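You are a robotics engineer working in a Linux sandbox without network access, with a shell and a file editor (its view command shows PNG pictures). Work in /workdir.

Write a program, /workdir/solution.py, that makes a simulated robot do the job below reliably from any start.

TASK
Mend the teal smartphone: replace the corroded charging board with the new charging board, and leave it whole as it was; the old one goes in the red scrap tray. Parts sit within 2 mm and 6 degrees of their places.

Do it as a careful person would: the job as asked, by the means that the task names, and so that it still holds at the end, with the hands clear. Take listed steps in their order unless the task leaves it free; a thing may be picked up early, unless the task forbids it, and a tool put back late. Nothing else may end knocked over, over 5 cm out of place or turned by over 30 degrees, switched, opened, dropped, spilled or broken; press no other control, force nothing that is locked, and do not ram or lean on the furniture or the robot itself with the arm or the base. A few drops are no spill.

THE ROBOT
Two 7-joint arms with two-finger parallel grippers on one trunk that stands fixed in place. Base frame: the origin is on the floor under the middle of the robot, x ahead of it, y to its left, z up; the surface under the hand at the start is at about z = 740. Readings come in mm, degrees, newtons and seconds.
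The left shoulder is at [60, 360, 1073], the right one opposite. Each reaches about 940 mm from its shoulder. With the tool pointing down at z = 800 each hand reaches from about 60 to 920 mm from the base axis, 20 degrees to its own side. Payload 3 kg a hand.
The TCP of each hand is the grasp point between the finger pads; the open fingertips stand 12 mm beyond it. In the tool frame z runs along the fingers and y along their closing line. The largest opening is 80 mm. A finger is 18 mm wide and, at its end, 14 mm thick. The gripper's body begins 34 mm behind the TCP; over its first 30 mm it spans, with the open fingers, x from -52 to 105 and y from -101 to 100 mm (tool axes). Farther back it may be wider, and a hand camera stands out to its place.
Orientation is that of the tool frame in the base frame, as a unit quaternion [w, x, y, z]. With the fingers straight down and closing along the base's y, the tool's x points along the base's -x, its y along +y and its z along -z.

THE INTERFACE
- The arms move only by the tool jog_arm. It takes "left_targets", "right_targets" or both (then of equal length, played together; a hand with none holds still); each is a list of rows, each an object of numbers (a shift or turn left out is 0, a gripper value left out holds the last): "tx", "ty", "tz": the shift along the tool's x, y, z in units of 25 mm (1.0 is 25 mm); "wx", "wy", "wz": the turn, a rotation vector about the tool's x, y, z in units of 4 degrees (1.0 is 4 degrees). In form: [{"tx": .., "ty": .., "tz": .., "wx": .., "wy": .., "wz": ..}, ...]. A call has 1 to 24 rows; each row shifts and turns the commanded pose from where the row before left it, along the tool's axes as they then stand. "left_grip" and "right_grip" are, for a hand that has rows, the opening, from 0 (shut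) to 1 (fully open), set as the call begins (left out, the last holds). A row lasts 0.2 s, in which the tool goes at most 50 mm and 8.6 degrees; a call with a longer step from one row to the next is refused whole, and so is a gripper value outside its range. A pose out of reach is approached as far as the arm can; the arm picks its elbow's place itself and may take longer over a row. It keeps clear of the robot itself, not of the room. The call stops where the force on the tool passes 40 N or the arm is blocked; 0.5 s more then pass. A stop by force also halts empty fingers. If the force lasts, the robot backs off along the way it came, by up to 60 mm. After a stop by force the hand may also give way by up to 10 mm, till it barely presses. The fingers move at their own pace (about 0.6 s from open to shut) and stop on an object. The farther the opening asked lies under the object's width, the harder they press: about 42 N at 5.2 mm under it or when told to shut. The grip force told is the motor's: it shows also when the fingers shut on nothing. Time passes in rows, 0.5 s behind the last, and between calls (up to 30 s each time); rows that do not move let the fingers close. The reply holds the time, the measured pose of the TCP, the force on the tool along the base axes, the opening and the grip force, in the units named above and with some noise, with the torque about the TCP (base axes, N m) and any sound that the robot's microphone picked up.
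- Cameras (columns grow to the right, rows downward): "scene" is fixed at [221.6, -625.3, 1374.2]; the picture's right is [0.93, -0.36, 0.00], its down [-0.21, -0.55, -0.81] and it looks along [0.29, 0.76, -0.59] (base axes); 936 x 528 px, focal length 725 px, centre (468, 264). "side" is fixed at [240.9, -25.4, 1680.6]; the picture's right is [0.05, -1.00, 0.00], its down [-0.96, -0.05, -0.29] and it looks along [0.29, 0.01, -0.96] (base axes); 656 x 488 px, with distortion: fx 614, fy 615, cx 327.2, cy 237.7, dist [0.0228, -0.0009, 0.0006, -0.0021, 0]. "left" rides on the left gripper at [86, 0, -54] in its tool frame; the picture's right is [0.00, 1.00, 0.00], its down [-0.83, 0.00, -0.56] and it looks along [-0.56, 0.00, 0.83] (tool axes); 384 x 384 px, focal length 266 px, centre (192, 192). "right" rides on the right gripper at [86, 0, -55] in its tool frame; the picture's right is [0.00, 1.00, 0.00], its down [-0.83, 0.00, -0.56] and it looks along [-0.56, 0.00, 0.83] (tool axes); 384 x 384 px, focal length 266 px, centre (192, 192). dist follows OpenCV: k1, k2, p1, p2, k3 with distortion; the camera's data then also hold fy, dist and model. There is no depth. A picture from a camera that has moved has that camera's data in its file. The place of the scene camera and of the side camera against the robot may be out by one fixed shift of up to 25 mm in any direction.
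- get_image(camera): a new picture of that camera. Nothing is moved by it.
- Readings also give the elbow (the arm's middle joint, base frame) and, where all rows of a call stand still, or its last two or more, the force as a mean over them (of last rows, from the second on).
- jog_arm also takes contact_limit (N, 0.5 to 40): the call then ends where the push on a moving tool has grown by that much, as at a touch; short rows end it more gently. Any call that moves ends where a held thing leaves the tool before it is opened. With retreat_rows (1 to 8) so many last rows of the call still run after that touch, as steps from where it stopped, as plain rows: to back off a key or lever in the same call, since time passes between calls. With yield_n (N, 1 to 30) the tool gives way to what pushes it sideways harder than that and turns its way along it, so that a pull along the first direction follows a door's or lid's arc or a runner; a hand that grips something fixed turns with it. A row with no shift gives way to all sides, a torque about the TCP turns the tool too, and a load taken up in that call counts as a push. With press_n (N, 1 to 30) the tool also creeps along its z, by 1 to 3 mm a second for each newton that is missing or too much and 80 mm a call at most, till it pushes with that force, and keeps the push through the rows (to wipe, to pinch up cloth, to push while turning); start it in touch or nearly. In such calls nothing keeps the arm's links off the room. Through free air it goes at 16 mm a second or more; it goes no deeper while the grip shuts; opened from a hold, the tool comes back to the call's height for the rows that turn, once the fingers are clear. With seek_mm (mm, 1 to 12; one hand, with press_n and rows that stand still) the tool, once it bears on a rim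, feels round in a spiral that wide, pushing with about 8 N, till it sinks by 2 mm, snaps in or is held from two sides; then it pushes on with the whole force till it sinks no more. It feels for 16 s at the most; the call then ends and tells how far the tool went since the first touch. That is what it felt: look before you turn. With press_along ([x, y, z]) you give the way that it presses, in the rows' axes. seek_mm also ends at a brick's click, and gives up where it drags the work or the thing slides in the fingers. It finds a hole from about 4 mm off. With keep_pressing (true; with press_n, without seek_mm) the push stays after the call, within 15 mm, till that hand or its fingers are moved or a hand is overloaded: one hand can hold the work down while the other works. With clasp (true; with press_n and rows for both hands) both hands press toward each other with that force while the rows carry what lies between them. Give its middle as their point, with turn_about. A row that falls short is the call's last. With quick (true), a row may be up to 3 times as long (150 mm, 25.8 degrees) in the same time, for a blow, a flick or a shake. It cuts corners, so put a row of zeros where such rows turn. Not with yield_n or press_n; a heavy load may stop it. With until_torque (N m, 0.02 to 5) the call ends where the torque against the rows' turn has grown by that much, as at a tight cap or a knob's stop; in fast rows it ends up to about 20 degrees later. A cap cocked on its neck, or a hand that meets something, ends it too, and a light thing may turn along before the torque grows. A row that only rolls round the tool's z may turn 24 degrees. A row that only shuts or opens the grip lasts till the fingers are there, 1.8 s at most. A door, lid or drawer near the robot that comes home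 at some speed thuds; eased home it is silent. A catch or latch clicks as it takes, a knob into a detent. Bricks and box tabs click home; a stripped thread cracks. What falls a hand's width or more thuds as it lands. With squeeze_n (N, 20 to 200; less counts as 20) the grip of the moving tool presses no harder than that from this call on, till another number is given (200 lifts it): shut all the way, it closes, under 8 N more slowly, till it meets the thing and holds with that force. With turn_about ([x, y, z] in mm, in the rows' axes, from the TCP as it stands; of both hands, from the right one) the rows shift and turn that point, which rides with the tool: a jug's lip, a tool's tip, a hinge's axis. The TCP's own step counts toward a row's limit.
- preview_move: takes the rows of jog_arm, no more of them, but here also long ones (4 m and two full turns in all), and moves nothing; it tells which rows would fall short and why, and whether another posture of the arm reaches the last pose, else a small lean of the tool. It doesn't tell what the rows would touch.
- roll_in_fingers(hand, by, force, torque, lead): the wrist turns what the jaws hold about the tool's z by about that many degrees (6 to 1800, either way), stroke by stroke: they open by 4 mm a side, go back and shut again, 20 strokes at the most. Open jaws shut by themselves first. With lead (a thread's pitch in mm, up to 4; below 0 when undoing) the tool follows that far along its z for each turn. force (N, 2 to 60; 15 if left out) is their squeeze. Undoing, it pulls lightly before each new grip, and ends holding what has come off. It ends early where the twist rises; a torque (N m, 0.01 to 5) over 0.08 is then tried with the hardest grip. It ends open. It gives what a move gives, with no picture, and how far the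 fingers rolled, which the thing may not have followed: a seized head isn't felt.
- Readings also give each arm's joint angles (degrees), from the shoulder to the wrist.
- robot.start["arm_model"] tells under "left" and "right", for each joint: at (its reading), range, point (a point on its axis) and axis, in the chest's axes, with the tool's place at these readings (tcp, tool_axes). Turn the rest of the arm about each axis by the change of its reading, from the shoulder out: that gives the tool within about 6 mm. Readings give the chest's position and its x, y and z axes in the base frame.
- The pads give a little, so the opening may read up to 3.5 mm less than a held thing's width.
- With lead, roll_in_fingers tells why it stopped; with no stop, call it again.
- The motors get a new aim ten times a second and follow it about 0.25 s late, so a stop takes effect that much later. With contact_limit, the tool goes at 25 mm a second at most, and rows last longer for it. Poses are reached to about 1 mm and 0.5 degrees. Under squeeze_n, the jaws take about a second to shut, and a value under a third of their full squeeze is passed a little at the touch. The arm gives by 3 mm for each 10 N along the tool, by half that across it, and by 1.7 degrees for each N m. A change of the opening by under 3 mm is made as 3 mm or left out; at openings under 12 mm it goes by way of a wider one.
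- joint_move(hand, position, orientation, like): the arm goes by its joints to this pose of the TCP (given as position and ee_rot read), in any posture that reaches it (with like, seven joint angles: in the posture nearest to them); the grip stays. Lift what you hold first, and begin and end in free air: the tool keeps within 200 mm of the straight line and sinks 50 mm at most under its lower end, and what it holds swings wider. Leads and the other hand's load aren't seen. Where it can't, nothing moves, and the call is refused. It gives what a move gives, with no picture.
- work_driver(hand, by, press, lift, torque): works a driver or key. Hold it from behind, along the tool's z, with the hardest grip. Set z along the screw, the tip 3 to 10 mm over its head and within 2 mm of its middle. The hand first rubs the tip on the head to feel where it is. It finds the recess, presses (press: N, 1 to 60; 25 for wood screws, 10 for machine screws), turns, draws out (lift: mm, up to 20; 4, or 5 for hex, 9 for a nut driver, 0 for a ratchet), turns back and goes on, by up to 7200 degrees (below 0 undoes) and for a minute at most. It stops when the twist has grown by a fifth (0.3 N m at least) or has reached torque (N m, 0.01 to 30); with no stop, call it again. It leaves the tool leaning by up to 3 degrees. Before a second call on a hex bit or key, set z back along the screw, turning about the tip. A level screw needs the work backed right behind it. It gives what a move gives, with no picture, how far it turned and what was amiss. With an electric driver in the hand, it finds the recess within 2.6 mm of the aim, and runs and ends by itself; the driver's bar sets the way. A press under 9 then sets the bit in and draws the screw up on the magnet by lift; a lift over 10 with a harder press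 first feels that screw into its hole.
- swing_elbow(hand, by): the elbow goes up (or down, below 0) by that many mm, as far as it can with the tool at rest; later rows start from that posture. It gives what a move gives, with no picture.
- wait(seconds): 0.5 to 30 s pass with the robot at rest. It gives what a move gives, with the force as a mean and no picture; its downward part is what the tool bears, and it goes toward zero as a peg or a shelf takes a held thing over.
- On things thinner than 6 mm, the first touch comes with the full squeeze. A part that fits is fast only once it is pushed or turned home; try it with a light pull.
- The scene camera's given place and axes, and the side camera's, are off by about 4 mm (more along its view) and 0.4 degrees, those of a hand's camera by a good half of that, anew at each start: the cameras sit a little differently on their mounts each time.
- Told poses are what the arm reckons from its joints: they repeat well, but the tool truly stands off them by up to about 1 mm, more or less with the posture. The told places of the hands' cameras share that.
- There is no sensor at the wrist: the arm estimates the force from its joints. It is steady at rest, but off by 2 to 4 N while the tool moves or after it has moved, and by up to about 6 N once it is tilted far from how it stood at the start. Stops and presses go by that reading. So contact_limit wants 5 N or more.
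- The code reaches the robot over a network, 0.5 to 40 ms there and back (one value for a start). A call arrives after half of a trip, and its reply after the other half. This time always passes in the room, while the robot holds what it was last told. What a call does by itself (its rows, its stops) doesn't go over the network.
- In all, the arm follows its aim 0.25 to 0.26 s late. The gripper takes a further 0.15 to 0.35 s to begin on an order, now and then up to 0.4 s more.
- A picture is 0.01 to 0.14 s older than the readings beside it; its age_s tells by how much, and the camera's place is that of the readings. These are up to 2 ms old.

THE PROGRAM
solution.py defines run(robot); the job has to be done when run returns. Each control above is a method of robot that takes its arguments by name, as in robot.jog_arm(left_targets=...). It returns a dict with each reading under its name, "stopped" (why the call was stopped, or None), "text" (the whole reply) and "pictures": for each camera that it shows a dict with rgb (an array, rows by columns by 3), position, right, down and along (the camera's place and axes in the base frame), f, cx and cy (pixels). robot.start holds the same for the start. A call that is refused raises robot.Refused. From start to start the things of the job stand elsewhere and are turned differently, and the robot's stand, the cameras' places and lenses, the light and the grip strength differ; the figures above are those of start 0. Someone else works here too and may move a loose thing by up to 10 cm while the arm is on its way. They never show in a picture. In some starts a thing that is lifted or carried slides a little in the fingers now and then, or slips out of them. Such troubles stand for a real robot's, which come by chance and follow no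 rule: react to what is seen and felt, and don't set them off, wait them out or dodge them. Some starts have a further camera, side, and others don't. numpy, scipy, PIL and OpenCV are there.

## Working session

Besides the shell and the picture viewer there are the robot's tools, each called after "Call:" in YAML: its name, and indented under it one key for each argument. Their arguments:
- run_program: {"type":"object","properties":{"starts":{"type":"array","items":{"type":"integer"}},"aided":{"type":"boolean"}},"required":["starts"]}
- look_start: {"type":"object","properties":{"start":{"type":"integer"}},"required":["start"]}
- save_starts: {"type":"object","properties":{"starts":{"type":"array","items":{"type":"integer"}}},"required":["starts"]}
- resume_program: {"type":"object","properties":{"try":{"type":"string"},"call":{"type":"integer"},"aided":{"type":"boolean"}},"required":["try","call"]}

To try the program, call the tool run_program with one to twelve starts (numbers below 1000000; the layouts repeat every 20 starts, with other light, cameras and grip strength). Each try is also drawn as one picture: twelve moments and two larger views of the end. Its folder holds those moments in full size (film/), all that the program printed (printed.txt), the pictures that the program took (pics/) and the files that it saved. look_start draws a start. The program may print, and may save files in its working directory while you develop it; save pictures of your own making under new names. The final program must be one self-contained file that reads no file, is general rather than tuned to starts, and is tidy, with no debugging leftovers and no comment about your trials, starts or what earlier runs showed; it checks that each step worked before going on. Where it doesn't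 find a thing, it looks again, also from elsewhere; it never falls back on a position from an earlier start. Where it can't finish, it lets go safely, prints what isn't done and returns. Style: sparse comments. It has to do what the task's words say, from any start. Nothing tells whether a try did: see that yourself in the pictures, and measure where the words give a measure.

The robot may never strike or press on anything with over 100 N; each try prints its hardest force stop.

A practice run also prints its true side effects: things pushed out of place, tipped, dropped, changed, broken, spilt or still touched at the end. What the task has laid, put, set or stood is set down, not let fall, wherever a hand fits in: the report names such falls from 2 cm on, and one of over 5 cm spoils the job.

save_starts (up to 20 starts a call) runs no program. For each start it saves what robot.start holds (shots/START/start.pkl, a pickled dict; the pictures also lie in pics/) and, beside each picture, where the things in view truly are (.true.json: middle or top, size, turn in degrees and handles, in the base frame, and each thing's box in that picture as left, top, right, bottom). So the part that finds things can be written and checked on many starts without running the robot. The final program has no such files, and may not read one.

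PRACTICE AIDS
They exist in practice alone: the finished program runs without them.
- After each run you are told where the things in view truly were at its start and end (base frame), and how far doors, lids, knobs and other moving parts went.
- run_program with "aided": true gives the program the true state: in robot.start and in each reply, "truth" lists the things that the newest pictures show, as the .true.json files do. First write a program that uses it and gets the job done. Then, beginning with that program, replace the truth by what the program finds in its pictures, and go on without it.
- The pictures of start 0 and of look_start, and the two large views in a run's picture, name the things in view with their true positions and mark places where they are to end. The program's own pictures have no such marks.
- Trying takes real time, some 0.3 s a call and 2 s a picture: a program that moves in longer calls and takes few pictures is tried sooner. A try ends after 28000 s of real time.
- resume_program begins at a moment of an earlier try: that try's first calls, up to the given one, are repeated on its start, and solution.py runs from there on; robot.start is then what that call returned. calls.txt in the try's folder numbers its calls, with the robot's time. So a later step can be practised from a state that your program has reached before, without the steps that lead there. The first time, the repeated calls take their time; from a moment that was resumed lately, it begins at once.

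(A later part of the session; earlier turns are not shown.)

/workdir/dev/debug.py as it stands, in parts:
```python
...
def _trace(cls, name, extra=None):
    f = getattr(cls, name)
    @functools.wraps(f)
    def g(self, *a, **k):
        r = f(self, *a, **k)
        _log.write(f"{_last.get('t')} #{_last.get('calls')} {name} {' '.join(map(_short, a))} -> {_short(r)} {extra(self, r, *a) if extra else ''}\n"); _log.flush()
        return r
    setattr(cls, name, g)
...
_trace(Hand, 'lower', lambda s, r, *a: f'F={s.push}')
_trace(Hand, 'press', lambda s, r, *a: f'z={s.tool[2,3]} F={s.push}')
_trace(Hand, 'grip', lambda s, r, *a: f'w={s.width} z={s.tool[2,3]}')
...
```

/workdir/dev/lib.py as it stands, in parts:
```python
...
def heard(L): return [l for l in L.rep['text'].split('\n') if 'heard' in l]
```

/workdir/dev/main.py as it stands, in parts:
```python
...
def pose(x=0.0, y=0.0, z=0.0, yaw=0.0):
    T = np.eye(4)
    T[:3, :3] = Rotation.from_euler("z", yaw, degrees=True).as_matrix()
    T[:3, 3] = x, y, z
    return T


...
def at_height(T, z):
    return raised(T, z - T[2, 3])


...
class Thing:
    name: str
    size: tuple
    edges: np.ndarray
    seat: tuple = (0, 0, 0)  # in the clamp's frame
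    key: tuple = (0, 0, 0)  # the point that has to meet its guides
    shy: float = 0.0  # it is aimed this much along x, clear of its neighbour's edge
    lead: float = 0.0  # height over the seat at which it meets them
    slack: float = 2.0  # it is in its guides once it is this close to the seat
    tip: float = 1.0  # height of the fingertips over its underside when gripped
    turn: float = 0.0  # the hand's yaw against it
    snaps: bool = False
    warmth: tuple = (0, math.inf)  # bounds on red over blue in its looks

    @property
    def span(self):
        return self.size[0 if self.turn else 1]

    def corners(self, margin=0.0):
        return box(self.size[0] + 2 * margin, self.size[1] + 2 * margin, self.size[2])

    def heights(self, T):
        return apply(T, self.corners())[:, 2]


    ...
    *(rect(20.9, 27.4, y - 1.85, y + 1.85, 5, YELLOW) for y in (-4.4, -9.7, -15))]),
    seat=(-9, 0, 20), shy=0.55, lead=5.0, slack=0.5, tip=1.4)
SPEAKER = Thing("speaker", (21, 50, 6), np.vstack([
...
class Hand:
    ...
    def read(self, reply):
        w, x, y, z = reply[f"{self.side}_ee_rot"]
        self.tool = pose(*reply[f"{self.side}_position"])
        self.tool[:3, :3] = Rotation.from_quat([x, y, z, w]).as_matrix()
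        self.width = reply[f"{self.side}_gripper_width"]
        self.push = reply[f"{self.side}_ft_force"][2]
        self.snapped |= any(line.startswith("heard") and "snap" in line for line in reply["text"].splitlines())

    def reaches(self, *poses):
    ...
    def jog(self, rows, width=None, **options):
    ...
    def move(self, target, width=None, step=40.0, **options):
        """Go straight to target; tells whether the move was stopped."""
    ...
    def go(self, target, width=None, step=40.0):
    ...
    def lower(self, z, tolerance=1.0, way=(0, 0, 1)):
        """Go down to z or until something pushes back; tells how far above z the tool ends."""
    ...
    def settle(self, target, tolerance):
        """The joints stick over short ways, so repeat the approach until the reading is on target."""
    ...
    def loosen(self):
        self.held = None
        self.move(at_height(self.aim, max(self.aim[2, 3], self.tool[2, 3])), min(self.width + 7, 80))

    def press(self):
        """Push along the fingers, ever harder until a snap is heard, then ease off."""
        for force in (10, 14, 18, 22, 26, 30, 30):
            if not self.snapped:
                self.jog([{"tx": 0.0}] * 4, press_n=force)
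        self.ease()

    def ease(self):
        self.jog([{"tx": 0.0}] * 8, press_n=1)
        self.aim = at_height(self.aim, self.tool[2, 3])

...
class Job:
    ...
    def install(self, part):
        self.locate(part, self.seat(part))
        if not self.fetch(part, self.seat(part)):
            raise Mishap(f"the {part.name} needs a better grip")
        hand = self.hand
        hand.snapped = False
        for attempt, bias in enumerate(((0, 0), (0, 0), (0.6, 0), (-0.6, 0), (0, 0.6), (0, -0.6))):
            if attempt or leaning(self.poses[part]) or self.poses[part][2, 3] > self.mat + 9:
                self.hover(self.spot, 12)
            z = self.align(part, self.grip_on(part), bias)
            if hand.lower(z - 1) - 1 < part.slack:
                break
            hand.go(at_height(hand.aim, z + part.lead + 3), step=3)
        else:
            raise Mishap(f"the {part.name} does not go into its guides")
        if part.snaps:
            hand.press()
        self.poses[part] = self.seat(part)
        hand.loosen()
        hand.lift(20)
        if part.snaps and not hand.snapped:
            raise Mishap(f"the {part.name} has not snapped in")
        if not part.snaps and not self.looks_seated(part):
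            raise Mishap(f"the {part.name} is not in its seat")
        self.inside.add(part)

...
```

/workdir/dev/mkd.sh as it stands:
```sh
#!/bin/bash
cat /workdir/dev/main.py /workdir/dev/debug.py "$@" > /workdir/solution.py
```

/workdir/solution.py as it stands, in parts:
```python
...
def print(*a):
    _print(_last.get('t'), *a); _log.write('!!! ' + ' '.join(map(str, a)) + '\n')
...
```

```bash
cd /workdir; grep -h "passed its" runs/03[3-5]_start*/log.txt | sed -E 's/stopped=.*one //' ; grep -A3 -B1 "^23[56] \|^236[.:]" runs/035_start80/calls.txt | cut -c1-260 | head; sed -n 232,240p runs/035_start80/calls.txt | cut -c1-260; awk '/install speaker/{f=1} /install battery/{print; exit} f' runs/035_start74/log.txt | grep "align\|lower\|grip_on\|fit phone\|fit batt" | cut -c1-140
```

```text
243.3    ['heard: snap'] z=777.5 F=[2.1, 0.6, 3.3] w=49.0
529.6    [] z=757.6 F=[0.4, 1.5, -0.3] w=48.4
328.6    [] z=778.8 F=[-1.0, -0.8, 1.9] w=20.1
203.3    [] z=757.8 F=[0.5, 1.1, -0.3] w=0.0
195.2    [] z=777.8 F=[-0.9, -0.2, 2.8] w=49.0
243.1    [] z=778.2 F=[-0.3, -2.7, 1.5] w=64.2
186.7    [] z=778.3 F=[-1.8, -1.6, -0.5] w=18.9
234 242.2 s jog_arm
235 243.1 s jog_arm
236 244.0 s jog_arm
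237 246.7 s jog_arm
238 246.7 s get_image
239 246.8 s get_image
232 238.7 s jog_arm
233 240.0 s jog_arm
234 242.2 s jog_arm
235 243.1 s jog_arm
236 244.0 s jog_arm
237 246.7 s jog_arm
238 246.7 s get_image
239 246.8 s get_image
240 250.8 s jog_arm
      pic53 fit battery [(539.6,102.5,745.7 y0.2 t0.9) 1.00] d=[-0.07  0.    0.09 -0.    0.13 -0.  ]
      pic53 fit battery [(539.9,102.5,745.3 y0.2 t0.2) 0.98] d=[ 0.22 -0.01 -0.37  0.03  0.17  0.  ]
      pic54 fit battery [(539.9,102.4,745.3 y0.2 t0.5) 1.00] d=[-0.03  0.    0.04  0.03  0.06  0.  ]
      pic54 fit battery [(540.0,102.4,745.2 y0.2 t0.1) 1.00] d=[ 0.05  0.   -0.5   0.02  0.13 -0.01]
249.9 #237 lower 758.60 0.60 [ 0.  0. -1.] -> 0.10 F=-0.1
      pic55 fit battery [(540.0,101.9,757.6 y0.3 t0.0) 0.94] d=[ 0.44 -0.12  0.45  0.06  0.08 -0.13]
253.1 #240 grip_on battery -> (-0.4,-0.1,12.9 y0.1 t0.1) off=[-0.43 -0.12 -0.45 -0.06  0.08  0.13]
      pic56 fit phone [(680.4,40.5,746.1 y0.0 t0.1) 0.85] d=[ 0.4   0.23  0.62  0.11 -0.   -0.06]
      pic57 fit phone [(680.2,40.5,745.5 y0.1 t0.1) 0.84] d=[-0.21 -0.01 -0.54  0.05  0.03  0.03]
259.5 #248 align battery (-0.4,-0.1,12.9 y0.1 t0.1) [0 0] -> 779.21 
262.0 #250 lower 778.21 -> 1.79 F=6.4
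      pic58 fit battery [(540.5,103.2,756.6 y0.2 t0.0) 0.94] d=[ 0.39 -0.1   0.45  0.11 -0.09 -0.12]
267.5 #255 grip_on battery -> (-0.4,-0.1,13.0 y0.1 t0.1) off=[-0.39 -0.1  -0.45 -0.11 -0.09  0.12]
      pic59 fit phone [(680.5,40.8,746.3 y0.1 t0.1) 0.83] d=[ 0.31  0.25  0.74  0.08 -0.05  0.05]
      pic60 fit phone [(680.4,40.5,745.6 y0.1 t0.1) 0.84] d=[-0.07 -0.22 -0.69  0.08 -0.03 -0.01]
273.9 #263 align battery (-0.4,-0.1,13.0 y0.1 t0.1) [0 0] -> 779.45 
275.4 #264 lower 778.45 -> 2.05 F=4.9
      pic61 fit battery [(540.0,103.7,756.3 y0.2 t0.0) 0.94] d=[ 0.43 -0.11  0.42  0.03 -0.01 -0.1 ]
280.9 #269 grip_on battery -> (-0.4,-0.1,13.0 y0.1 t0.0) off=[-0.43 -0.11 -0.42 -0.03 -0.01  0.1 ]
      pic62 fit phone [(680.4,40.6,746.0 y0.1 t0.1) 0.85] d=[ 0.    0.01  0.43  0.12 -0.02 -0.02]
      pic63 fit phone [(680.5,40.5,745.4 y0.0 t0.1) 0.85] d=[ 0.12 -0.1  -0.58  0.09 -0.01 -0.03]
290.2 #281 align battery (-0.4,-0.1,13.0 y0.1 t0.0) [0.60 0] -> 778.98 
293.5 #283 lower 777.98 -> 3.82 F=-1.6
      pic64 fit battery [(540.4,103.7,754.0 y0.4 t0.0) 0.94] d=[ 0.3  -0.09 -2.95  0.11  0.1   0.04]
298.6 #288 grip_on battery -> (-0.3,-0.1,16.3 y-0.0 t0.1) off=[-0.3  -0.1   2.95 -0.11  0.1  -0.04]
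      pic65 fit phone [(679.8,41.3,745.8 y0.1 t0.1) 0.85] d=[-0.72  0.83  0.35  0.03 -0.06  0.04]
      pic66 fit phone [(680.4,40.5,745.4 y0.1 t0.1) 0.84] d=[ 0.6  -0.77 -0.37  0.07 -0.    0.01]
310.2 #303 align battery (-0.3,-0.1,16.3 y-0.0 t0.1) [-0.60 0] -> 782.48 
313.1 #305 lower 781.48 -> 3.72 F=7.2
      pic67 fit battery [(540.2,103.7,754.5 y0.3 t2.4) 0.98] d=[ 0.04 -0.1  -2.62  0.05  2.4   0.05]
318.4 #310 grip_on battery -> (-0.0,-0.1,16.0 y-0.0 t2.4) off=[-0.04 -0.11  2.62 -0.06  2.4  -0.04]
      pic68 fit phone [(680.4,40.5,745.5 y0.0 t0.1) 0.85] d=[ 0.03 -0.06  0.07  0.07  0.02 -0.04]
      pic69 fit phone [(680.3,40.6,745.6 y0.1 t0.1) 0.81] d=[-0.13  0.1   0.13  0.1   0.01  0.03]
326.3 #320 align battery (-0.0,-0.1,16.0 y-0.0 t2.4) [0 0.60] -> 782.10 
328.0 #321 lower 781.10 -> 0.80 F=1.0
      pic70 fit phone [(680.3,40.5,745.6 y0.0 t0.1) 0.87] d=[ 0.04 -0.02 -0.03  0.07 -0.03 -0.05]
      pic70 fit battery [(671.1,40.8,765.6 y0.0 t0.0) 0.83] d=[-0.24  0.28 -0.04  0.01  0.03 -0.03]
```

```bash
cd /workdir; grep -h -o "\['heard[^]]*\]" runs/0*/log.txt | sort | uniq -c; python3 - <<'E'
p='dev/main.py'; s=open(p).read()
def rep(a,b):
    global s
    assert s.count(a)==1,(s.count(a),a)
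    s=s.replace(a,b)
rep('''        self.snapped |= any(line.startswith("heard") and "snap" in line for line in reply["text"].splitlines())
''','''        heard = " ".join(line for line in reply["text"].splitlines() if line.startswith("heard"))
        if "snap" in heard or "pop" in heard:
            self.snapped = heard.rfind("snap") > heard.rfind("pop")
''')
rep('''        self.held = None
        self.move(at_height(self.aim, max(self.aim[2, 3], self.tool[2, 3])), min(self.width + 7, 80))
''','''        self.held, opening = None, min(self.width + 7, 80)
        for rise in (0, 0.5, 0.5):
            self.move(at_height(self.aim, max(self.aim[2, 3], self.tool[2, 3]) + rise), opening)
            if self.width > opening - 4:
                break
''')
open(p,'w').write(s)
E
cp dev/main.py dev/main_036.py; cp dev/main.py solution.py; python3 -c "import solution"; grep -c "open(\|pickle\|truth" solution.py; rm -rf __pycache__
```

```text
    184 ['heard: pop']
    168 ['heard: snap']
0
```

Call:
run_program:
  starts: [84,85,86,87,88,89,90,91,92,93,94,95]

```text
start 84: the program ran to its end; ended at 258 s after 246 calls; force stops 0; side effects: none; picture: runs/036_start84/film.png
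truly, at the start (base frame, mm): new charging board middle [430.0, 55.0, 755.0], turned -90.0 degrees; teal housing middle [480.0, 190.0, 768.0], turned -90.0 degrees; mend scrap top [511.0, 4.0, 750.0], turned 8.0 degrees; smartphone leaflet middle [732.0, 75.0, 873.0], turned -92.0 degrees; red scrap tray middle [511.0, 4.0, 756.0], turned 8.0 degrees; clamped smartphone middle [480.0, 190.0, 758.0], turned -90.0 degrees; cream job board middle [450.0, 190.0, 759.0], turned -90.0 degrees
truly, at the end (base frame, mm): new charging board middle [430.0, 190.0, 767.0], turned -90.0 degrees; teal housing middle [480.0, 190.0, 768.0], turned -90.0 degrees; corroded charging board middle [511.0, 3.0, 752.0], turned -90.0 degrees; mend scrap top [511.0, 4.0, 750.0], turned 8.0 degrees; clamped smartphone middle [480.0, 190.0, 758.0], turned -90.0 degrees; cream job board middle [450.0, 190.0, 759.0], turned -90.0 degrees
The phone is mended.

start 85: the program ran to its end; ended at 357 s after 343 calls; force stops 0; side effects: none; picture: runs/036_start85/film.png
truly, at the start (base frame, mm): new charging board middle [580.0, 5.0, 755.0], turned -90.0 degrees; teal housing middle [630.0, 140.0, 768.0], turned -90.0 degrees; mend scrap top [646.0, -34.0, 750.0], turned 98.0 degrees; red scrap tray middle [646.0, -34.0, 756.0], turned 98.0 degrees; cream job board middle [600.0, 140.0, 759.0], turned -90.0 degrees; clamped smartphone middle [630.0, 140.0, 758.0], turned -90.0 degrees
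truly, at the end (base frame, mm): new charging board middle [580.0, 138.0, 767.0], turned -90.0 degrees; teal housing middle [630.0, 138.0, 768.0], turned -90.0 degrees; corroded charging board middle [659.0, -36.0, 752.0], turned -89.0 degrees; mend scrap top [657.0, -36.0, 750.0], turned 99.0 degrees
the new board slipped out; trying again
the new board needs a better grip; trying again
The phone is mended.

start 86: the program ran to its end; ended at 292 s after 308 calls; force stops 0; side effects: none; picture: runs/036_start86/film.png
truly, at the start (base frame, mm): new charging board middle [580.0, 5.0, 755.0], turned -90.0 degrees; teal housing middle [630.0, 140.0, 768.0], turned -90.0 degrees; mend scrap top [662.0, -2.0, 750.0], turned 163.0 degrees; red scrap tray middle [662.0, -2.0, 756.0], turned 163.0 degrees; cream job board middle [600.0, 140.0, 759.0], turned -90.0 degrees; clamped smartphone middle [630.0, 140.0, 758.0], turned -90.0 degrees
truly, at the end (base frame, mm): new charging board middle [580.0, 139.0, 767.0], turned -90.0 degrees; teal housing middle [630.0, 140.0, 768.0], turned -90.0 degrees; corroded charging board middle [662.0, -3.0, 752.0], turned -90.0 degrees; mend scrap top [662.0, -2.0, 750.0], turned 163.0 degrees
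The phone is mended.

start 87: the program ran to its end; ended at 334 s after 365 calls; force stops 0; side effects: none; picture: runs/036_start87/film.png
truly, at the start (base frame, mm): new charging board middle [530.0, 5.0, 755.0], turned -90.0 degrees; teal housing middle [580.0, 140.0, 768.0], turned -90.0 degrees; mend scrap top [615.0, 8.0, 750.0], turned 20.0 degrees; red scrap tray middle [615.0, 8.0, 756.0], turned 20.0 degrees; cream job board middle [550.0, 140.0, 759.0], turned -90.0 degrees; clamped smartphone middle [580.0, 140.0, 758.0], turned -90.0 degrees
truly, at the end (base frame, mm): new charging board middle [530.0, 139.0, 767.0], turned -90.0 degrees; teal housing middle [580.0, 139.0, 768.0], turned -90.0 degrees; corroded charging board middle [617.0, 8.0, 752.0], turned -90.0 degrees; mend scrap top [615.0, 8.0, 750.0], turned 20.0 degrees
The phone is mended.

start 88: the program ran to its end; ended at 414 s after 432 calls; force stops 1, the hardest at 40 N; side effects: none; picture: runs/036_start88/film.png
truly, at the start (base frame, mm): new charging board middle [430.0, 55.0, 755.0], turned -90.0 degrees; teal housing middle [480.0, 190.0, 768.0], turned -90.0 degrees; mend scrap top [408.0, -39.0, 750.0], turned -157.0 degrees; red scrap tray middle [408.0, -39.0, 756.0], turned -157.0 degrees; clamped smartphone middle [480.0, 190.0, 758.0], turned -90.0 degrees; cream job board middle [450.0, 190.0, 759.0], turned -90.0 degrees; smartphone leaflet middle [760.0, 156.0, 873.0], turned -82.0 degrees
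truly, at the end (base frame, mm): new charging board middle [430.0, 190.0, 767.0], turned -90.0 degrees; teal housing middle [480.0, 190.0, 768.0], turned -90.0 degrees; corroded charging board middle [410.0, -38.0, 752.0], turned -90.0 degrees; mend scrap top [408.0, -39.0, 750.0], turned -157.0 degrees; clamped smartphone middle [480.0, 190.0, 758.0], turned -90.0 degrees; cream job board middle [450.0, 190.0, 759.0], turned -90.0 degrees
the battery does not go into its guides; trying again
The phone is mended.

start 89: the program ran to its end; ended at 305 s after 297 calls; force stops 0; side effects: none; picture: runs/036_start89/film.png
truly, at the start (base frame, mm): new charging board middle [530.0, -45.0, 755.0], turned -90.0 degrees; teal housing middle [580.0, 90.0, 768.0], turned -90.0 degrees; mend scrap top [617.0, -82.0, 750.0], turned -86.0 degrees; red scrap tray middle [617.0, -82.0, 756.0], turned -86.0 degrees; clamped smartphone middle [580.0, 90.0, 758.0], turned -90.0 degrees; cream job board middle [550.0, 90.0, 759.0], turned -90.0 degrees; smartphone leaflet middle [833.0, 164.0, 873.0], turned -92.0 degrees
truly, at the end (base frame, mm): new charging board middle [530.0, 90.0, 767.0], turned -90.0 degrees; teal housing middle [580.0, 90.0, 768.0], turned -90.0 degrees; corroded charging board middle [618.0, -84.0, 752.0], turned -90.0 degrees; mend scrap top [617.0, -82.0, 750.0], turned -86.0 degrees
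the new board sits askew in the fingers; trying again
The phone is mended.

start 90: the program ran to its end; ended at 285 s after 288 calls; force stops 0; side effects: none; picture: runs/036_start90/film.png
truly, at the start (base frame, mm): new charging board middle [530.0, -95.0, 755.0], turned -90.0 degrees; teal housing middle [580.0, 40.0, 768.0], turned -90.0 degrees; mend scrap top [519.0, -183.0, 750.0], turned -162.0 degrees; clamped smartphone middle [580.0, 40.0, 758.0], turned -90.0 degrees; cream job board middle [550.0, 40.0, 759.0], turned -90.0 degrees; red scrap tray middle [519.0, -183.0, 756.0], turned -162.0 degrees; smartphone leaflet middle [853.0, 28.0, 873.0], turned -95.0 degrees
truly, at the end (base frame, mm): new charging board middle [530.0, 40.0, 767.0], turned -90.0 degrees; teal housing middle [581.0, 40.0, 768.0], turned -90.0 degrees; corroded charging board middle [521.0, -183.0, 752.0], turned -90.0 degrees; mend scrap top [519.0, -183.0, 750.0], turned -162.0 degrees; red scrap tray middle [519.0, -183.0, 756.0], turned -162.0 degrees; white usb lead middle [637.0, 653.0, 742.0]
The phone is mended.

start 91: the program ran to its end; ended at 260 s after 262 calls; force stops 0; side effects: none; picture: runs/036_start91/film.png
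truly, at the start (base frame, mm): new charging board middle [530.0, 55.0, 755.0], turned -90.0 degrees; teal housing middle [580.0, 190.0, 768.0], turned -90.0 degrees; mend scrap top [605.0, -55.0, 750.0], turned -90.0 degrees; red scrap tray middle [605.0, -55.0, 756.0], turned -90.0 degrees; cream job board middle [550.0, 190.0, 759.0], turned -90.0 degrees; clamped smartphone middle [580.0, 190.0, 758.0], turned -90.0 degrees; smartphone leaflet middle [838.0, 106.0, 873.0], turned -92.0 degrees
truly, at the end (base frame, mm): new charging board middle [530.0, 190.0, 767.0], turned -90.0 degrees; teal housing middle [580.0, 190.0, 768.0], turned -90.0 degrees; corroded charging board middle [607.0, -55.0, 752.0], turned -90.0 degrees; mend scrap top [605.0, -55.0, 750.0], turned -90.0 degrees; cream job board middle [550.0, 190.0, 759.0], turned -90.0 degrees; clamped smartphone middle [580.0, 190.0, 758.0], turned -90.0 degrees
The phone is mended.

start 92: the program ran to its end; ended at 335 s after 320 calls; force stops 1, the hardest at 40 N; side effects: none; picture: runs/036_start92/film.png
truly, at the start (base frame, mm): new charging board middle [530.0, 5.0, 755.0], turned -90.0 degrees; teal housing middle [580.0, 140.0, 768.0], turned -90.0 degrees; mend scrap top [614.0, 10.0, 750.0], turned -32.0 degrees; red scrap tray middle [614.0, 10.0, 756.0], turned -32.0 degrees; clamped smartphone middle [580.0, 140.0, 758.0], turned -90.0 degrees; cream job board middle [550.0, 140.0, 759.0], turned -90.0 degrees; smartphone leaflet middle [847.0, 185.0, 873.0], turned -94.0 degrees
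truly, at the end (base frame, mm): new charging board middle [530.0, 140.0, 767.0], turned -90.0 degrees; teal housing middle [580.0, 140.0, 768.0], turned -90.0 degrees; corroded charging board middle [623.0, 11.0, 752.0], turned -87.0 degrees; mend scrap top [622.0, 12.0, 750.0], turned -29.0 degrees
the battery slipped out; trying again
the battery slipped out; trying again
The phone is mended.

start 93: the program ran to its end; ended at 327 s after 320 calls; force stops 0; side effects: none; picture: runs/036_start93/film.png
truly, at the start (base frame, mm): new charging board middle [630.0, 55.0, 755.0], turned -90.0 degrees; teal housing middle [680.0, 190.0, 768.0], turned -90.0 degrees; mend scrap top [705.0, -55.0, 750.0], turned -90.0 degrees; red scrap tray middle [705.0, -55.0, 756.0], turned -90.0 degrees; clamped smartphone middle [680.0, 190.0, 758.0], turned -90.0 degrees; cream job board middle [650.0, 190.0, 759.0], turned -90.0 degrees; smartphone leaflet middle [956.0, 245.0, 873.0], turned -97.0 degrees
truly, at the end (base frame, mm): new charging board middle [630.0, 189.0, 767.0], turned -90.0 degrees; teal housing middle [680.0, 190.0, 768.0], turned -90.0 degrees; corroded charging board middle [705.0, -56.0, 752.0], turned -90.0 degrees; mend scrap top [705.0, -55.0, 750.0], turned -90.0 degrees
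the battery slipped out; trying again
The phone is mended.

start 94: the program ran to its end; ended at 306 s after 315 calls; force stops 0; side effects: none; picture: runs/036_start94/film.png
truly, at the start (base frame, mm): new charging board middle [630.0, -95.0, 755.0], turned -90.0 degrees; teal housing middle [680.0, 40.0, 768.0], turned -90.0 degrees; mend scrap top [714.0, -120.0, 750.0], turned -76.0 degrees; red scrap tray middle [714.0, -120.0, 756.0], turned -76.0 degrees; cream job board middle [650.0, 40.0, 759.0], turned -90.0 degrees; clamped smartphone middle [680.0, 40.0, 758.0], turned -90.0 degrees
truly, at the end (base frame, mm): new charging board middle [630.0, 41.0, 767.0], turned -90.0 degrees; teal housing middle [680.0, 41.0, 768.0], turned -90.0 degrees; corroded charging board middle [715.0, -118.0, 752.0], turned -90.0 degrees; mend scrap top [714.0, -120.0, 750.0], turned -76.0 degrees
The phone is mended.

start 95: the program ran to its end; ended at 283 s after 280 calls; force stops 1, the hardest at 40 N; side effects: none; picture: runs/036_start95/film.png
truly, at the start (base frame, mm): new charging board middle [580.0, 55.0, 755.0], turned -90.0 degrees; teal housing middle [630.0, 190.0, 768.0], turned -90.0 degrees; mend scrap top [655.0, -55.0, 750.0], turned -90.0 degrees; red scrap tray middle [655.0, -55.0, 756.0], turned -90.0 degrees; cream job board middle [600.0, 190.0, 759.0], turned -90.0 degrees; clamped smartphone middle [630.0, 190.0, 758.0], turned -90.0 degrees
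truly, at the end (base frame, mm): new charging board middle [580.0, 190.0, 767.0], turned -90.0 degrees; teal housing middle [630.0, 190.0, 768.0], turned -90.0 degrees; corroded charging board middle [656.0, -55.0, 752.0], turned -90.0 degrees; mend scrap top [655.0, -55.0, 750.0], turned -90.0 degrees; cream job board middle [600.0, 190.0, 759.0], turned -90.0 degrees
The phone is mended.
```

View /workdir/runs/036_start88/film.png

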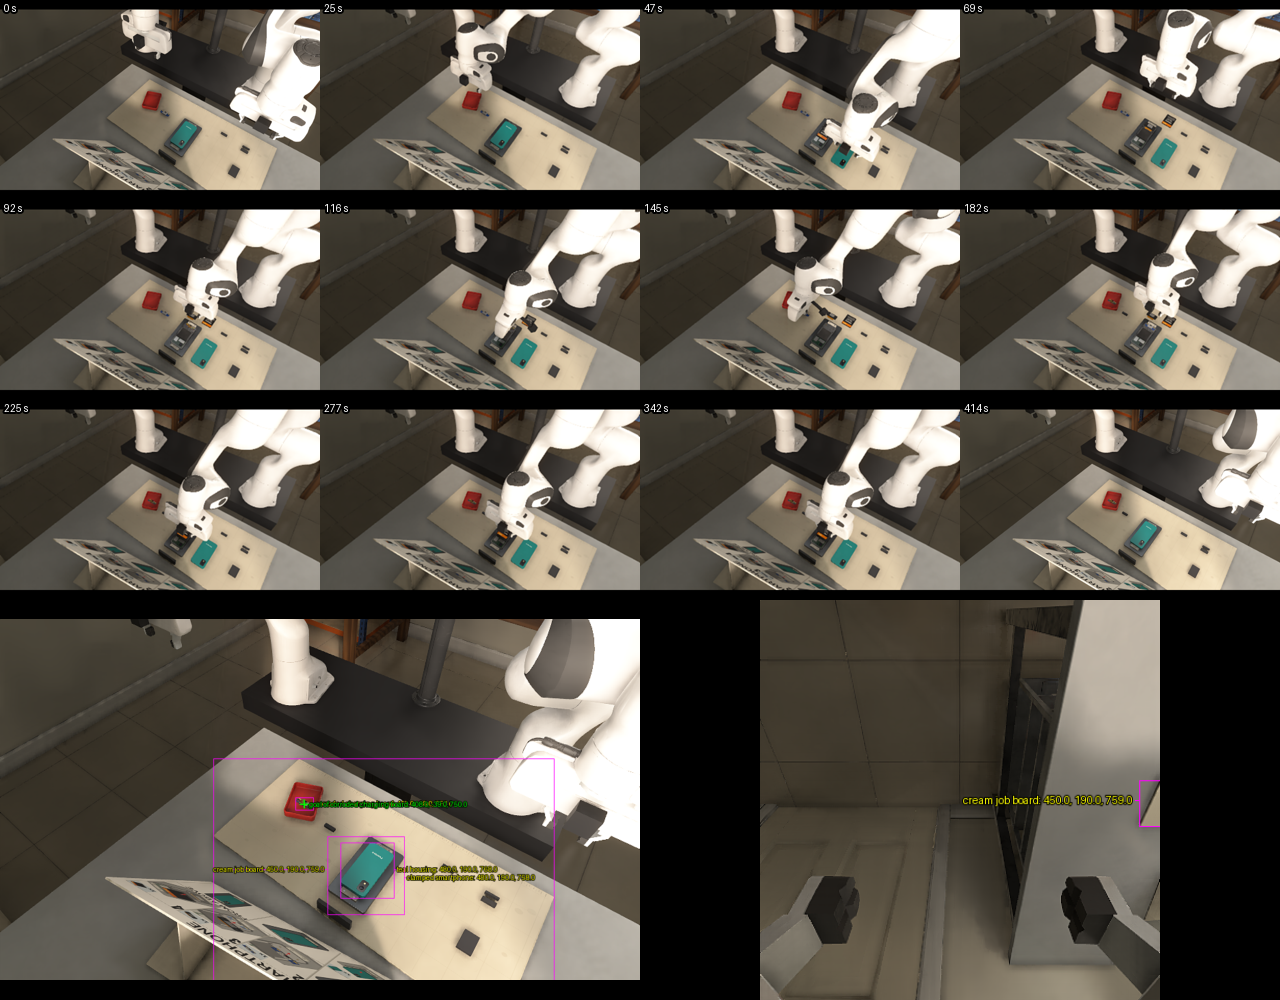

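```bash
cd /workdir; ls runs/036_start88/ ; ls runs/036_start88/pics | grep png | tr '\n' ' '; echo; grep -c . runs/036_start88/calls.txt; grep get_image runs/036_start88/calls.txt | awk '{printf "%s@%s ",$1,$2}'
```

```text
calls.txt
film
film.png
pics
printed.txt
solution.py
000_left.png 000_right.png 000_scene.png 000_side.png 006_left.png 007_left.png 009_left.png 012_left.png 015_left.png 017_left.png 019_left.png 022_left.png 024_left.png 026_left.png 028_left.png 031_left.png 033_left.png 035_left.png 055_left.png 057_left.png 059_left.png 075_left.png 078_left.png 080_left.png 103_left.png 105_left.png 106_left.png 109_left.png 111_left.png 133_left.png 142_left.png 143_left.png 145_left.png 147_left.png 150_left.png 152_left.png 166_left.png 170_left.png 185_left.png 196_left.png 201_left.png 204_left.png 206_left.png 211_left.png 216_left.png 228_left.png 239_left.png 242_left.png 249_left.png 254_left.png 256_left.png 262_left.png 267_left.png 271_left.png 288_left.png 300_left.png 308_left.png 312_left.png 316_left.png 324_left.png 328_left.png 347_left.png 359_left.png 361_left.png 381_left.png 386_left.png 388_left.png 395_left.png 399_left.png 404_left.png 416_left.png 418_left.png 421_left.png 423_left.png 428_left.png 432_left.png 436_left.png 441_left.png 444_left.png 446_left.png 451_left.png 455_left.png 457_left.png 468_left.png 469_left.png 471_left.png 
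432
5@6.9 6@7.0 8@8.4 11@10.3 13@11.5 15@12.8 17@16.5 19@19.6 21@20.5 23@22.0 25@23.9 27@25.3 29@27.4 31@29.4 47@47.0 49@49.1 51@50.7 64@67.3 66@69.2 68@71.7 87@93.1 89@95.0 90@95.1 92@97.1 94@100.0 113@120.9 120@130.3 121@130.4 123@133.4 125@134.7 127@137.8 129@140.8 141@153.8 145@157.6 159@167.2 169@173.9 174@178.7 176@181.7 178@182.6 183@188.9 187@192.3 199@200.5 209@212.4 211@213.4 218@220.9 222@224.8 224@225.6 230@232.7 234@236.7 238@239.0 254@250.1 266@258.2 273@266.0 277@269.9 281@272.2 288@280.2 292@284.2 310@296.7 322@304.9 324@305.7 343@323.1 347@327.1 349@327.9 356@335.8 360@339.8 364@342.0 376@356.9 378@358.9 380@360.6 382@361.5 387@367.7 391@371.8 395@374.1 400@379.0 402@380.1 404@381.0 409@387.0 413@390.6 415@391.4 425@404.6 426@404.7 428@407.7 
```

```bash
cd /workdir; sed -n 216,232p runs/036_start88/calls.txt | tr '\n' ';'; cat > dev/x1.py <<'E'

def run(robot):
    np.set_printoptions(precision=2, suppress=True)
    hand = Hand(robot, "left")
    z = hand.tool[2, 3] - 6.5
    print('start', hand.tool[:3, 3], hand.width)
    print('lower', hand.lower(z - 1) - 1, hand.tool[:3, 3], hand.push)
    r = robot.jog_arm(left_targets=[{"tx": 0.0}] * 2, press_n=6, seek_mm=2)
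    hand.read(r); print(r['text'][:600]); print('seek', hand.tool[2, 3] - z, hand.tool[:3, 3], hand.push)
    hand.ease(); print('ease', hand.tool[2, 3] - z, hand.tool[:3, 3], hand.push)
    robot.get_image(camera="left")
E
cat dev/main.py dev/x1.py > solution.py
```

```text
216 219.3 s jog_arm;217 220.9 s jog_arm;218 220.9 s get_image;219 222.1 s jog_arm;220 224.1 s jog_arm;221 224.8 s jog_arm;222 224.8 s get_image;223 225.6 s jog_arm;224 225.6 s get_image;225 227.4 s jog_arm;226 228.7 s jog_arm;227 229.4 s jog_arm;228 231.4 s jog_arm;229 232.7 s jog_arm;230 232.7 s get_image;231 234.0 s jog_arm;232 235.9 s jog_arm;
```

Call:
resume_program:
  try: "036_start88"
  call: 224

```text
start 88: the program ran to its end; ended at 237 s after 4 calls; force stops 1, the hardest at 40 N; side effects: mend battery is still touched; picture: runs/037_start88/film.png
truly, at the start (base frame, mm): new charging board middle [430.0, 55.0, 755.0], turned -90.0 degrees; teal housing middle [480.0, 190.0, 768.0], turned -90.0 degrees; mend scrap top [408.0, -39.0, 750.0], turned -157.0 degrees; red scrap tray middle [408.0, -39.0, 756.0], turned -157.0 degrees; clamped smartphone middle [480.0, 190.0, 758.0], turned -90.0 degrees; cream job board middle [450.0, 190.0, 759.0], turned -90.0 degrees; smartphone leaflet middle [760.0, 156.0, 873.0], turned -82.0 degrees
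truly, at the end (base frame, mm): new charging board middle [430.0, 190.0, 767.0], turned -90.0 degrees; black battery pack middle [471.0, 190.0, 769.0], turned -90.0 degrees; black speaker unit middle [435.0, 190.0, 768.0], turned -90.0 degrees; teal housing middle [493.0, 298.0, 751.0], turned -90.0 degrees; corroded charging board middle [410.0, -38.0, 752.0], turned -90.0 degrees; mend scrap top [408.0, -39.0, 750.0], turned -157.0 degrees; clamped smartphone middle [480.0, 190.0, 758.0], turned -90.0 degrees; cream job board middle [450.0, 190.0, 759.0], turned -90.0 degrees; red scrap tray middle [408.0, -39.0, 756.0], turned -157.0 degrees; smartphone leaflet middle [760.0, 156.0, 873.0], turned -82.0 degrees
start [472.5 190.  787.2] 44.7
lower 1.8999999999999773 [472.7 190.  782.6] 7.2
t: 235.0
left_position: [472.2, 189.7, 779.4]
left_ee_rot: [0.036, -0.003, 0.999, 0.0]
left_ft_force: [-0.2, 2.3, 0.5]
left_mean force: [-1.48, 1.26, 5.43]
left_ft_torque: [-0.28, 0.1, 0.07]
left_gripper_width: 44.7
left_gripper_force: 43.4
left_joint angles: [17.6, 20.5, 2.4, 147.7, -16.1, 8.3, 36.0]
left_elbow: [237.9, 300.0, 1340.0]
right_position: [399.7, -450.0, 1046.3]
right_ee_rot: [0.0, 0.0, 1.0, 0.0]
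right_ft_force: [-1.3, 0.8, -0.4]
right_mean force: [-1.17, 0.95, -0.24]
right_ft_torque: [-0.02, -0.1, -0.07]
right_gripper_width: 80.0
right_gripper_force: 0.1
right_joint angles: [11.2
seek -1.3000000000000682 [472.2 189.7 779.4] 0.5
ease -1.2000000000000455 [472.  189.5 779.5] 0.1
```

```bash
cd /workdir; cat > dev/x1.py <<'E'

def run(robot):
    np.set_printoptions(precision=2, suppress=True)
    hand = Hand(robot, "left")
    z = hand.tool[2, 3] - 7.0
    top = hand.aim
    def show(tag, r=None):
        print(tag, round(hand.tool[2, 3] - z, 2), hand.tool[:3, 3], hand.push, r and r[:160])
    for trial, (bx, by) in enumerate(((0, 0), (0.5, 0), (0, 0.7), (0, -0.7), (0.8, 0.7), (0.8, -0.7))):
        hand.settle(pose(bx, by) @ top, 0.3)
        hand.lower(z - 1); show(f'{trial} lower')
        if hand.tool[2, 3] - z > 0.5:
            r = robot.jog_arm(left_targets=[{"tx": 0.0}] * 2, press_n=3, seek_mm=2)
            hand.read(r); show('  seek', r['stopped']); print('    ', [l[:200] for l in r['text'].splitlines() if not l.startswith(('left', 'right', 'chest'))])
            hand.aim = hand.tool
        hand.go(at_height(hand.aim, top[2, 3]), step=3)
E
cat dev/main.py dev/x1.py > solution.py
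```

```text
(no output)
```

Call:
resume_program:
  try: "036_start88"
  call: 224

```text
start 88: the program ran to its end; ended at 299 s after 53 calls; force stops 0; side effects: mend battery is still touched; picture: runs/038_start88/film.png
truly, at the start (base frame, mm): new charging board middle [430.0, 55.0, 755.0], turned -90.0 degrees; teal housing middle [480.0, 190.0, 768.0], turned -90.0 degrees; mend scrap top [408.0, -39.0, 750.0], turned -157.0 degrees; red scrap tray middle [408.0, -39.0, 756.0], turned -157.0 degrees; clamped smartphone middle [480.0, 190.0, 758.0], turned -90.0 degrees; cream job board middle [450.0, 190.0, 759.0], turned -90.0 degrees; smartphone leaflet middle [760.0, 156.0, 873.0], turned -82.0 degrees
truly, at the end (base frame, mm): new charging board middle [430.0, 190.0, 767.0], turned -90.0 degrees; black battery pack middle [471.0, 190.0, 777.0], turned -90.0 degrees; black speaker unit middle [435.0, 190.0, 768.0], turned -90.0 degrees; teal housing middle [493.0, 298.0, 751.0], turned -90.0 degrees; corroded charging board middle [410.0, -38.0, 752.0], turned -90.0 degrees; mend scrap top [408.0, -39.0, 750.0], turned -157.0 degrees; clamped smartphone middle [480.0, 190.0, 758.0], turned -90.0 degrees; cream job board middle [450.0, 190.0, 759.0], turned -90.0 degrees; red scrap tray middle [408.0, -39.0, 756.0], turned -157.0 degrees; smartphone leaflet middle [760.0, 156.0, 873.0], turned -82.0 degrees
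0 lower 0.2 [473.4 189.9 780.5] 6.2 None
1 lower 0.5 [473.5 189.6 780.8] 3.6 None
2 lower 1.9 [473.1 191.2 782.2] 6.8 None
  seek 1.2 [472.8 190.8 781.5] 0.0 stopped in row 2 (left hand): it sank and bears again, or is held from two sides; the commanded pose is now the measured one
     ['t: 258.0', 'the left tool went since the first touch: [-0.5, -0.5, -0.8]', 'stops so far: 1, the hardest at 40 N', 'stopped in row 2 (left hand): it sank and bears again, or is held from two sides; the commanded pose is now the measured one']
3 lower 2.2 [472.4 188.4 782.5] 2.7 None
  seek 0.2 [472.8 189.2 780.5] 1.1 stopped in row 2 (left hand): it sank and bears again, or is held from two sides; the commanded pose is now the measured one
     ['t: 268.7', 'the left tool went since the first touch: [0.5, -0.4, -1.8]', 'stops so far: 1, the hardest at 40 N', 'stopped in row 2 (left hand): it sank and bears again, or is held from two sides; the commanded pose is now the measured one']
4 lower 1.8 [473.6 190.3 782.1] 7.4 None
  seek 1.1 [472.8 190.3 781.4] 0.1 stopped in row 2 (left hand): it sank and bears again, or is held from two sides; the commanded pose is now the measured one
     ['t: 287.9', 'the left tool went since the first touch: [-0.6, -0.3, -0.6]', 'stops so far: 1, the hardest at 40 N', 'stopped in row 2 (left hand): it sank and bears again, or is held from two sides; the commanded pose is now the measured one']
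5 lower 1.8 [473.7 188.8 782.1] 5.9 None
  seek 0.5 [472.7 189.5 780.8] -0.7 stopped in row 2 (left hand): it sank and bears again, or is held from two sides; the commanded pose is now the measured one
     ['t: 298.3', 'the left tool went since the first touch: [-0.9, 0.6, -1.2]', 'stops so far: 1, the hardest at 40 N', 'stopped in row 2 (left hand): it sank and bears again, or is held from two sides; the commanded pose is now the measured one']
```

```bash
cd /workdir; cat > dev/x1.py <<'E'

def run(robot):
    np.set_printoptions(precision=2, suppress=True)
    hand = Hand(robot, "left")
    z = hand.tool[2, 3] - 7.0
    top = hand.aim
    def show(tag, r=None):
        print(tag, round(hand.tool[2, 3] - z, 2), hand.tool[:3, 3], hand.push, r and r[30:80])
    for trial, (bx, by) in enumerate(((0, 0), (-0.4, 0), (1.0, 0), (0, 0.9), (0, -0.9), (0.8, 0.7), (0.8, -0.7), (1.5, 1.2), (0, -1.5), (0, 0))):
        hand.settle(pose(bx, by) @ top, 0.3)
        hand.lower(z - 2); show(f'{trial} lower')
        r = robot.jog_arm(left_targets=[{"tx": 0.0}] * 2, press_n=7, seek_mm=2)
        hand.read(r); show('  seek', r['stopped']); print('    ', [l[:200] for l in r['text'].splitlines() if l.startswith(('the left', 'stops'))])
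        hand.aim = hand.tool
        hand.lower(z - 2); show(f'  again')
        hand.go(at_height(hand.aim, top[2, 3]), step=3)
        robot.get_image(camera="left")
E
cat dev/main.py dev/x1.py > solution.py
```

```text
(no output)
```

Call:
resume_program:
  try: "036_start88"
  call: 224

```text
start 88: the program ran to its end; ended at 414 s after 126 calls; force stops 0; side effects: mend battery is still touched; picture: runs/039_start88/film.png
truly, at the start (base frame, mm): new charging board middle [430.0, 55.0, 755.0], turned -90.0 degrees; teal housing middle [480.0, 190.0, 768.0], turned -90.0 degrees; mend scrap top [408.0, -39.0, 750.0], turned -157.0 degrees; red scrap tray middle [408.0, -39.0, 756.0], turned -157.0 degrees; clamped smartphone middle [480.0, 190.0, 758.0], turned -90.0 degrees; cream job board middle [450.0, 190.0, 759.0], turned -90.0 degrees; smartphone leaflet middle [760.0, 156.0, 873.0], turned -82.0 degrees
truly, at the end (base frame, mm): new charging board middle [429.0, 190.0, 767.0], turned -90.0 degrees; black battery pack middle [471.0, 190.0, 777.0], turned -90.0 degrees; black speaker unit middle [434.0, 190.0, 768.0], turned -90.0 degrees; teal housing middle [493.0, 298.0, 751.0], turned -90.0 degrees; corroded charging board middle [410.0, -38.0, 752.0], turned -90.0 degrees; mend scrap top [408.0, -39.0, 750.0], turned -157.0 degrees; clamped smartphone middle [480.0, 190.0, 758.0], turned -90.0 degrees; cream job board middle [450.0, 190.0, 759.0], turned -90.0 degrees; red scrap tray middle [408.0, -39.0, 756.0], turned -157.0 degrees; smartphone leaflet middle [760.0, 156.0, 873.0], turned -82.0 degrees
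.9 189.4 779. ] 1.4 None
1 lower 1.3 [472.4 189.9 781.6] 0.6 None
  seek -1.9 [473.2 189.8 778.4] 0.8 it sank and bears again, or is held from two sides
     ['the left tool went since the first touch: [0.9, -0.2, -2.9]', 'stops so far: 1, the hardest at 40 N']
  again -1.9 [473.1 189.7 778.4] 1.4 None
2 lower 0.9 [473.8 190.7 781.2] 1.6 None
  seek -1.8 [472.8 190.  778.5] 1.5 None
     ['the left tool went since the first touch: [-0.5, -0.1, -0.5]', 'stops so far: 1, the hardest at 40 N']
  again -1.9 [472.9 190.  778.4] 1.6 None
3 lower 1.4 [472.8 190.3 781.7] -0.2 None
  seek -2.3 [472.3 189.7 778. ] -0.3 it sank and bears again, or is held from two sides
     ['the left tool went since the first touch: [-0.5, -0.5, -3.3]', 'stops so far: 1, the hardest at 40 N']
  again -2.2 [472.3 189.7 778.1] 0.0 None
4 lower 1.3 [471.9 188.9 781.6] -0.5 None
  seek -2.4 [473.  189.9 777.9] 1.0 it sank and bears again, or is held from two sides
     ['the left tool went since the first touch: [1.0, 0.8, -3.4]', 'stops so far: 1, the hardest at 40 N']
  again -2.3 [473. 190. 778.] 1.5 None
5 lower 0.0 [473.8 190.4 780.3] 3.4 None
  seek -2.3 [473.1 190.2 778. ] 0.3 it sank and bears again, or is held from two sides
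     ['the left tool went since the first touch: [-0.7, 0.0, -2.4]', 'stops so far: 1, the hardest at 40 N']
  again -2.2 [473.1 190.2 778.1] -0.2 None
6 lower -0.5 [473.9 188.8 779.8] 8.1 None
  seek -2.4 [473.4 189.8 777.9] 1.6 it sank and bears again, or is held from two sides
     ['the left tool went since the first touch: [-0.4, 1.2, -2.0]', 'stops so far: 1, the hardest at 40 N']
  again -2.3 [473.4 189.8 778. ] 0.9 None
7 lower -0.7 [474.2 191.5 779.6] 4.5 None
  seek -2.7 [473.2 190.  777.6] -0.7 it sank and bears again, or is held from two sides
     ['the left tool went since the first touch: [-1.0, -1.3, -1.8]', 'stops so far: 1, the hardest at 40 N']
  again -2.6 [473.2 190.  777.7] -0.6 None
8 lower -0.9 [472.4 188.1 779.4] 4.2 None
  seek -2.4 [472.3 190.4 777.9] -0.1 it sank and bears again, or is held from two sides
     ['the left tool went since the first touch: [-0.2, 2.4, -1.8]', 'stops so far: 1, the hardest at 40 N']
  again -2.3 [472.3 190.4 778. ] 0.0 None
9 lower -0.7 [472.6 189.7 779.6] 4.4 None
  seek -2.5 [472.5 190.  777.8] 0.4 it sank and bears again, or is held from two sides
     ['the left tool went since the first touch: [0.0, 0.3, -2.0]', 'stops so far: 1, the hardest at 40 N']
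  again -2.4 [472.5 190.  777.9] -0.3 None
```

```bash
cd /workdir; python3 - <<'E'
p='dev/main.py'; s=open(p).read()
def rep(a,b):
    global s
    assert s.count(a)==1,(s.count(a),a)
    s=s.replace(a,b)
rep('''    slack: float = 2.0  # it is in its guides once it is this close to the seat
''','''    slack: float = 2.0  # it is in its guides once it is this close to the seat
    feel: float = 0.0  # it can be felt into them from this close
''')
rep("shy=0.55, lead=5.0, slack=0.5, tip=1.4)","shy=0.55, lead=5.0, slack=0.5, feel=3.2, tip=1.4)")
rep('''    def press(self):
''','''    def seek(self):
        self.jog([{"tx": 0.0}] * 2, press_n=7, seek_mm=2)
        self.aim = self.tool

    def press(self):
''')
rep('''            if hand.lower(z - 1) - 1 < part.slack:
                break
''','''            if part.slack <= hand.lower(z - 1) - 1 < part.feel:
                hand.seek()
            if hand.tool[2, 3] - z < part.slack:
                break
''')
open(p,'w').write(s)
p='dev/debug.py'; s=open(p).read()
rep("_trace(Hand, 'press',","_trace(Hand, 'seek', lambda s, r, *a: f'{s.tool[:3,3]} F={s.push}')\n_trace(Hand, 'press',")
open(p,'w').write(s)
E
awk 'length>120' dev/main.py; cp dev/main.py dev/main_040.py; bash dev/mkd.sh
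```

```text
(no output)
```

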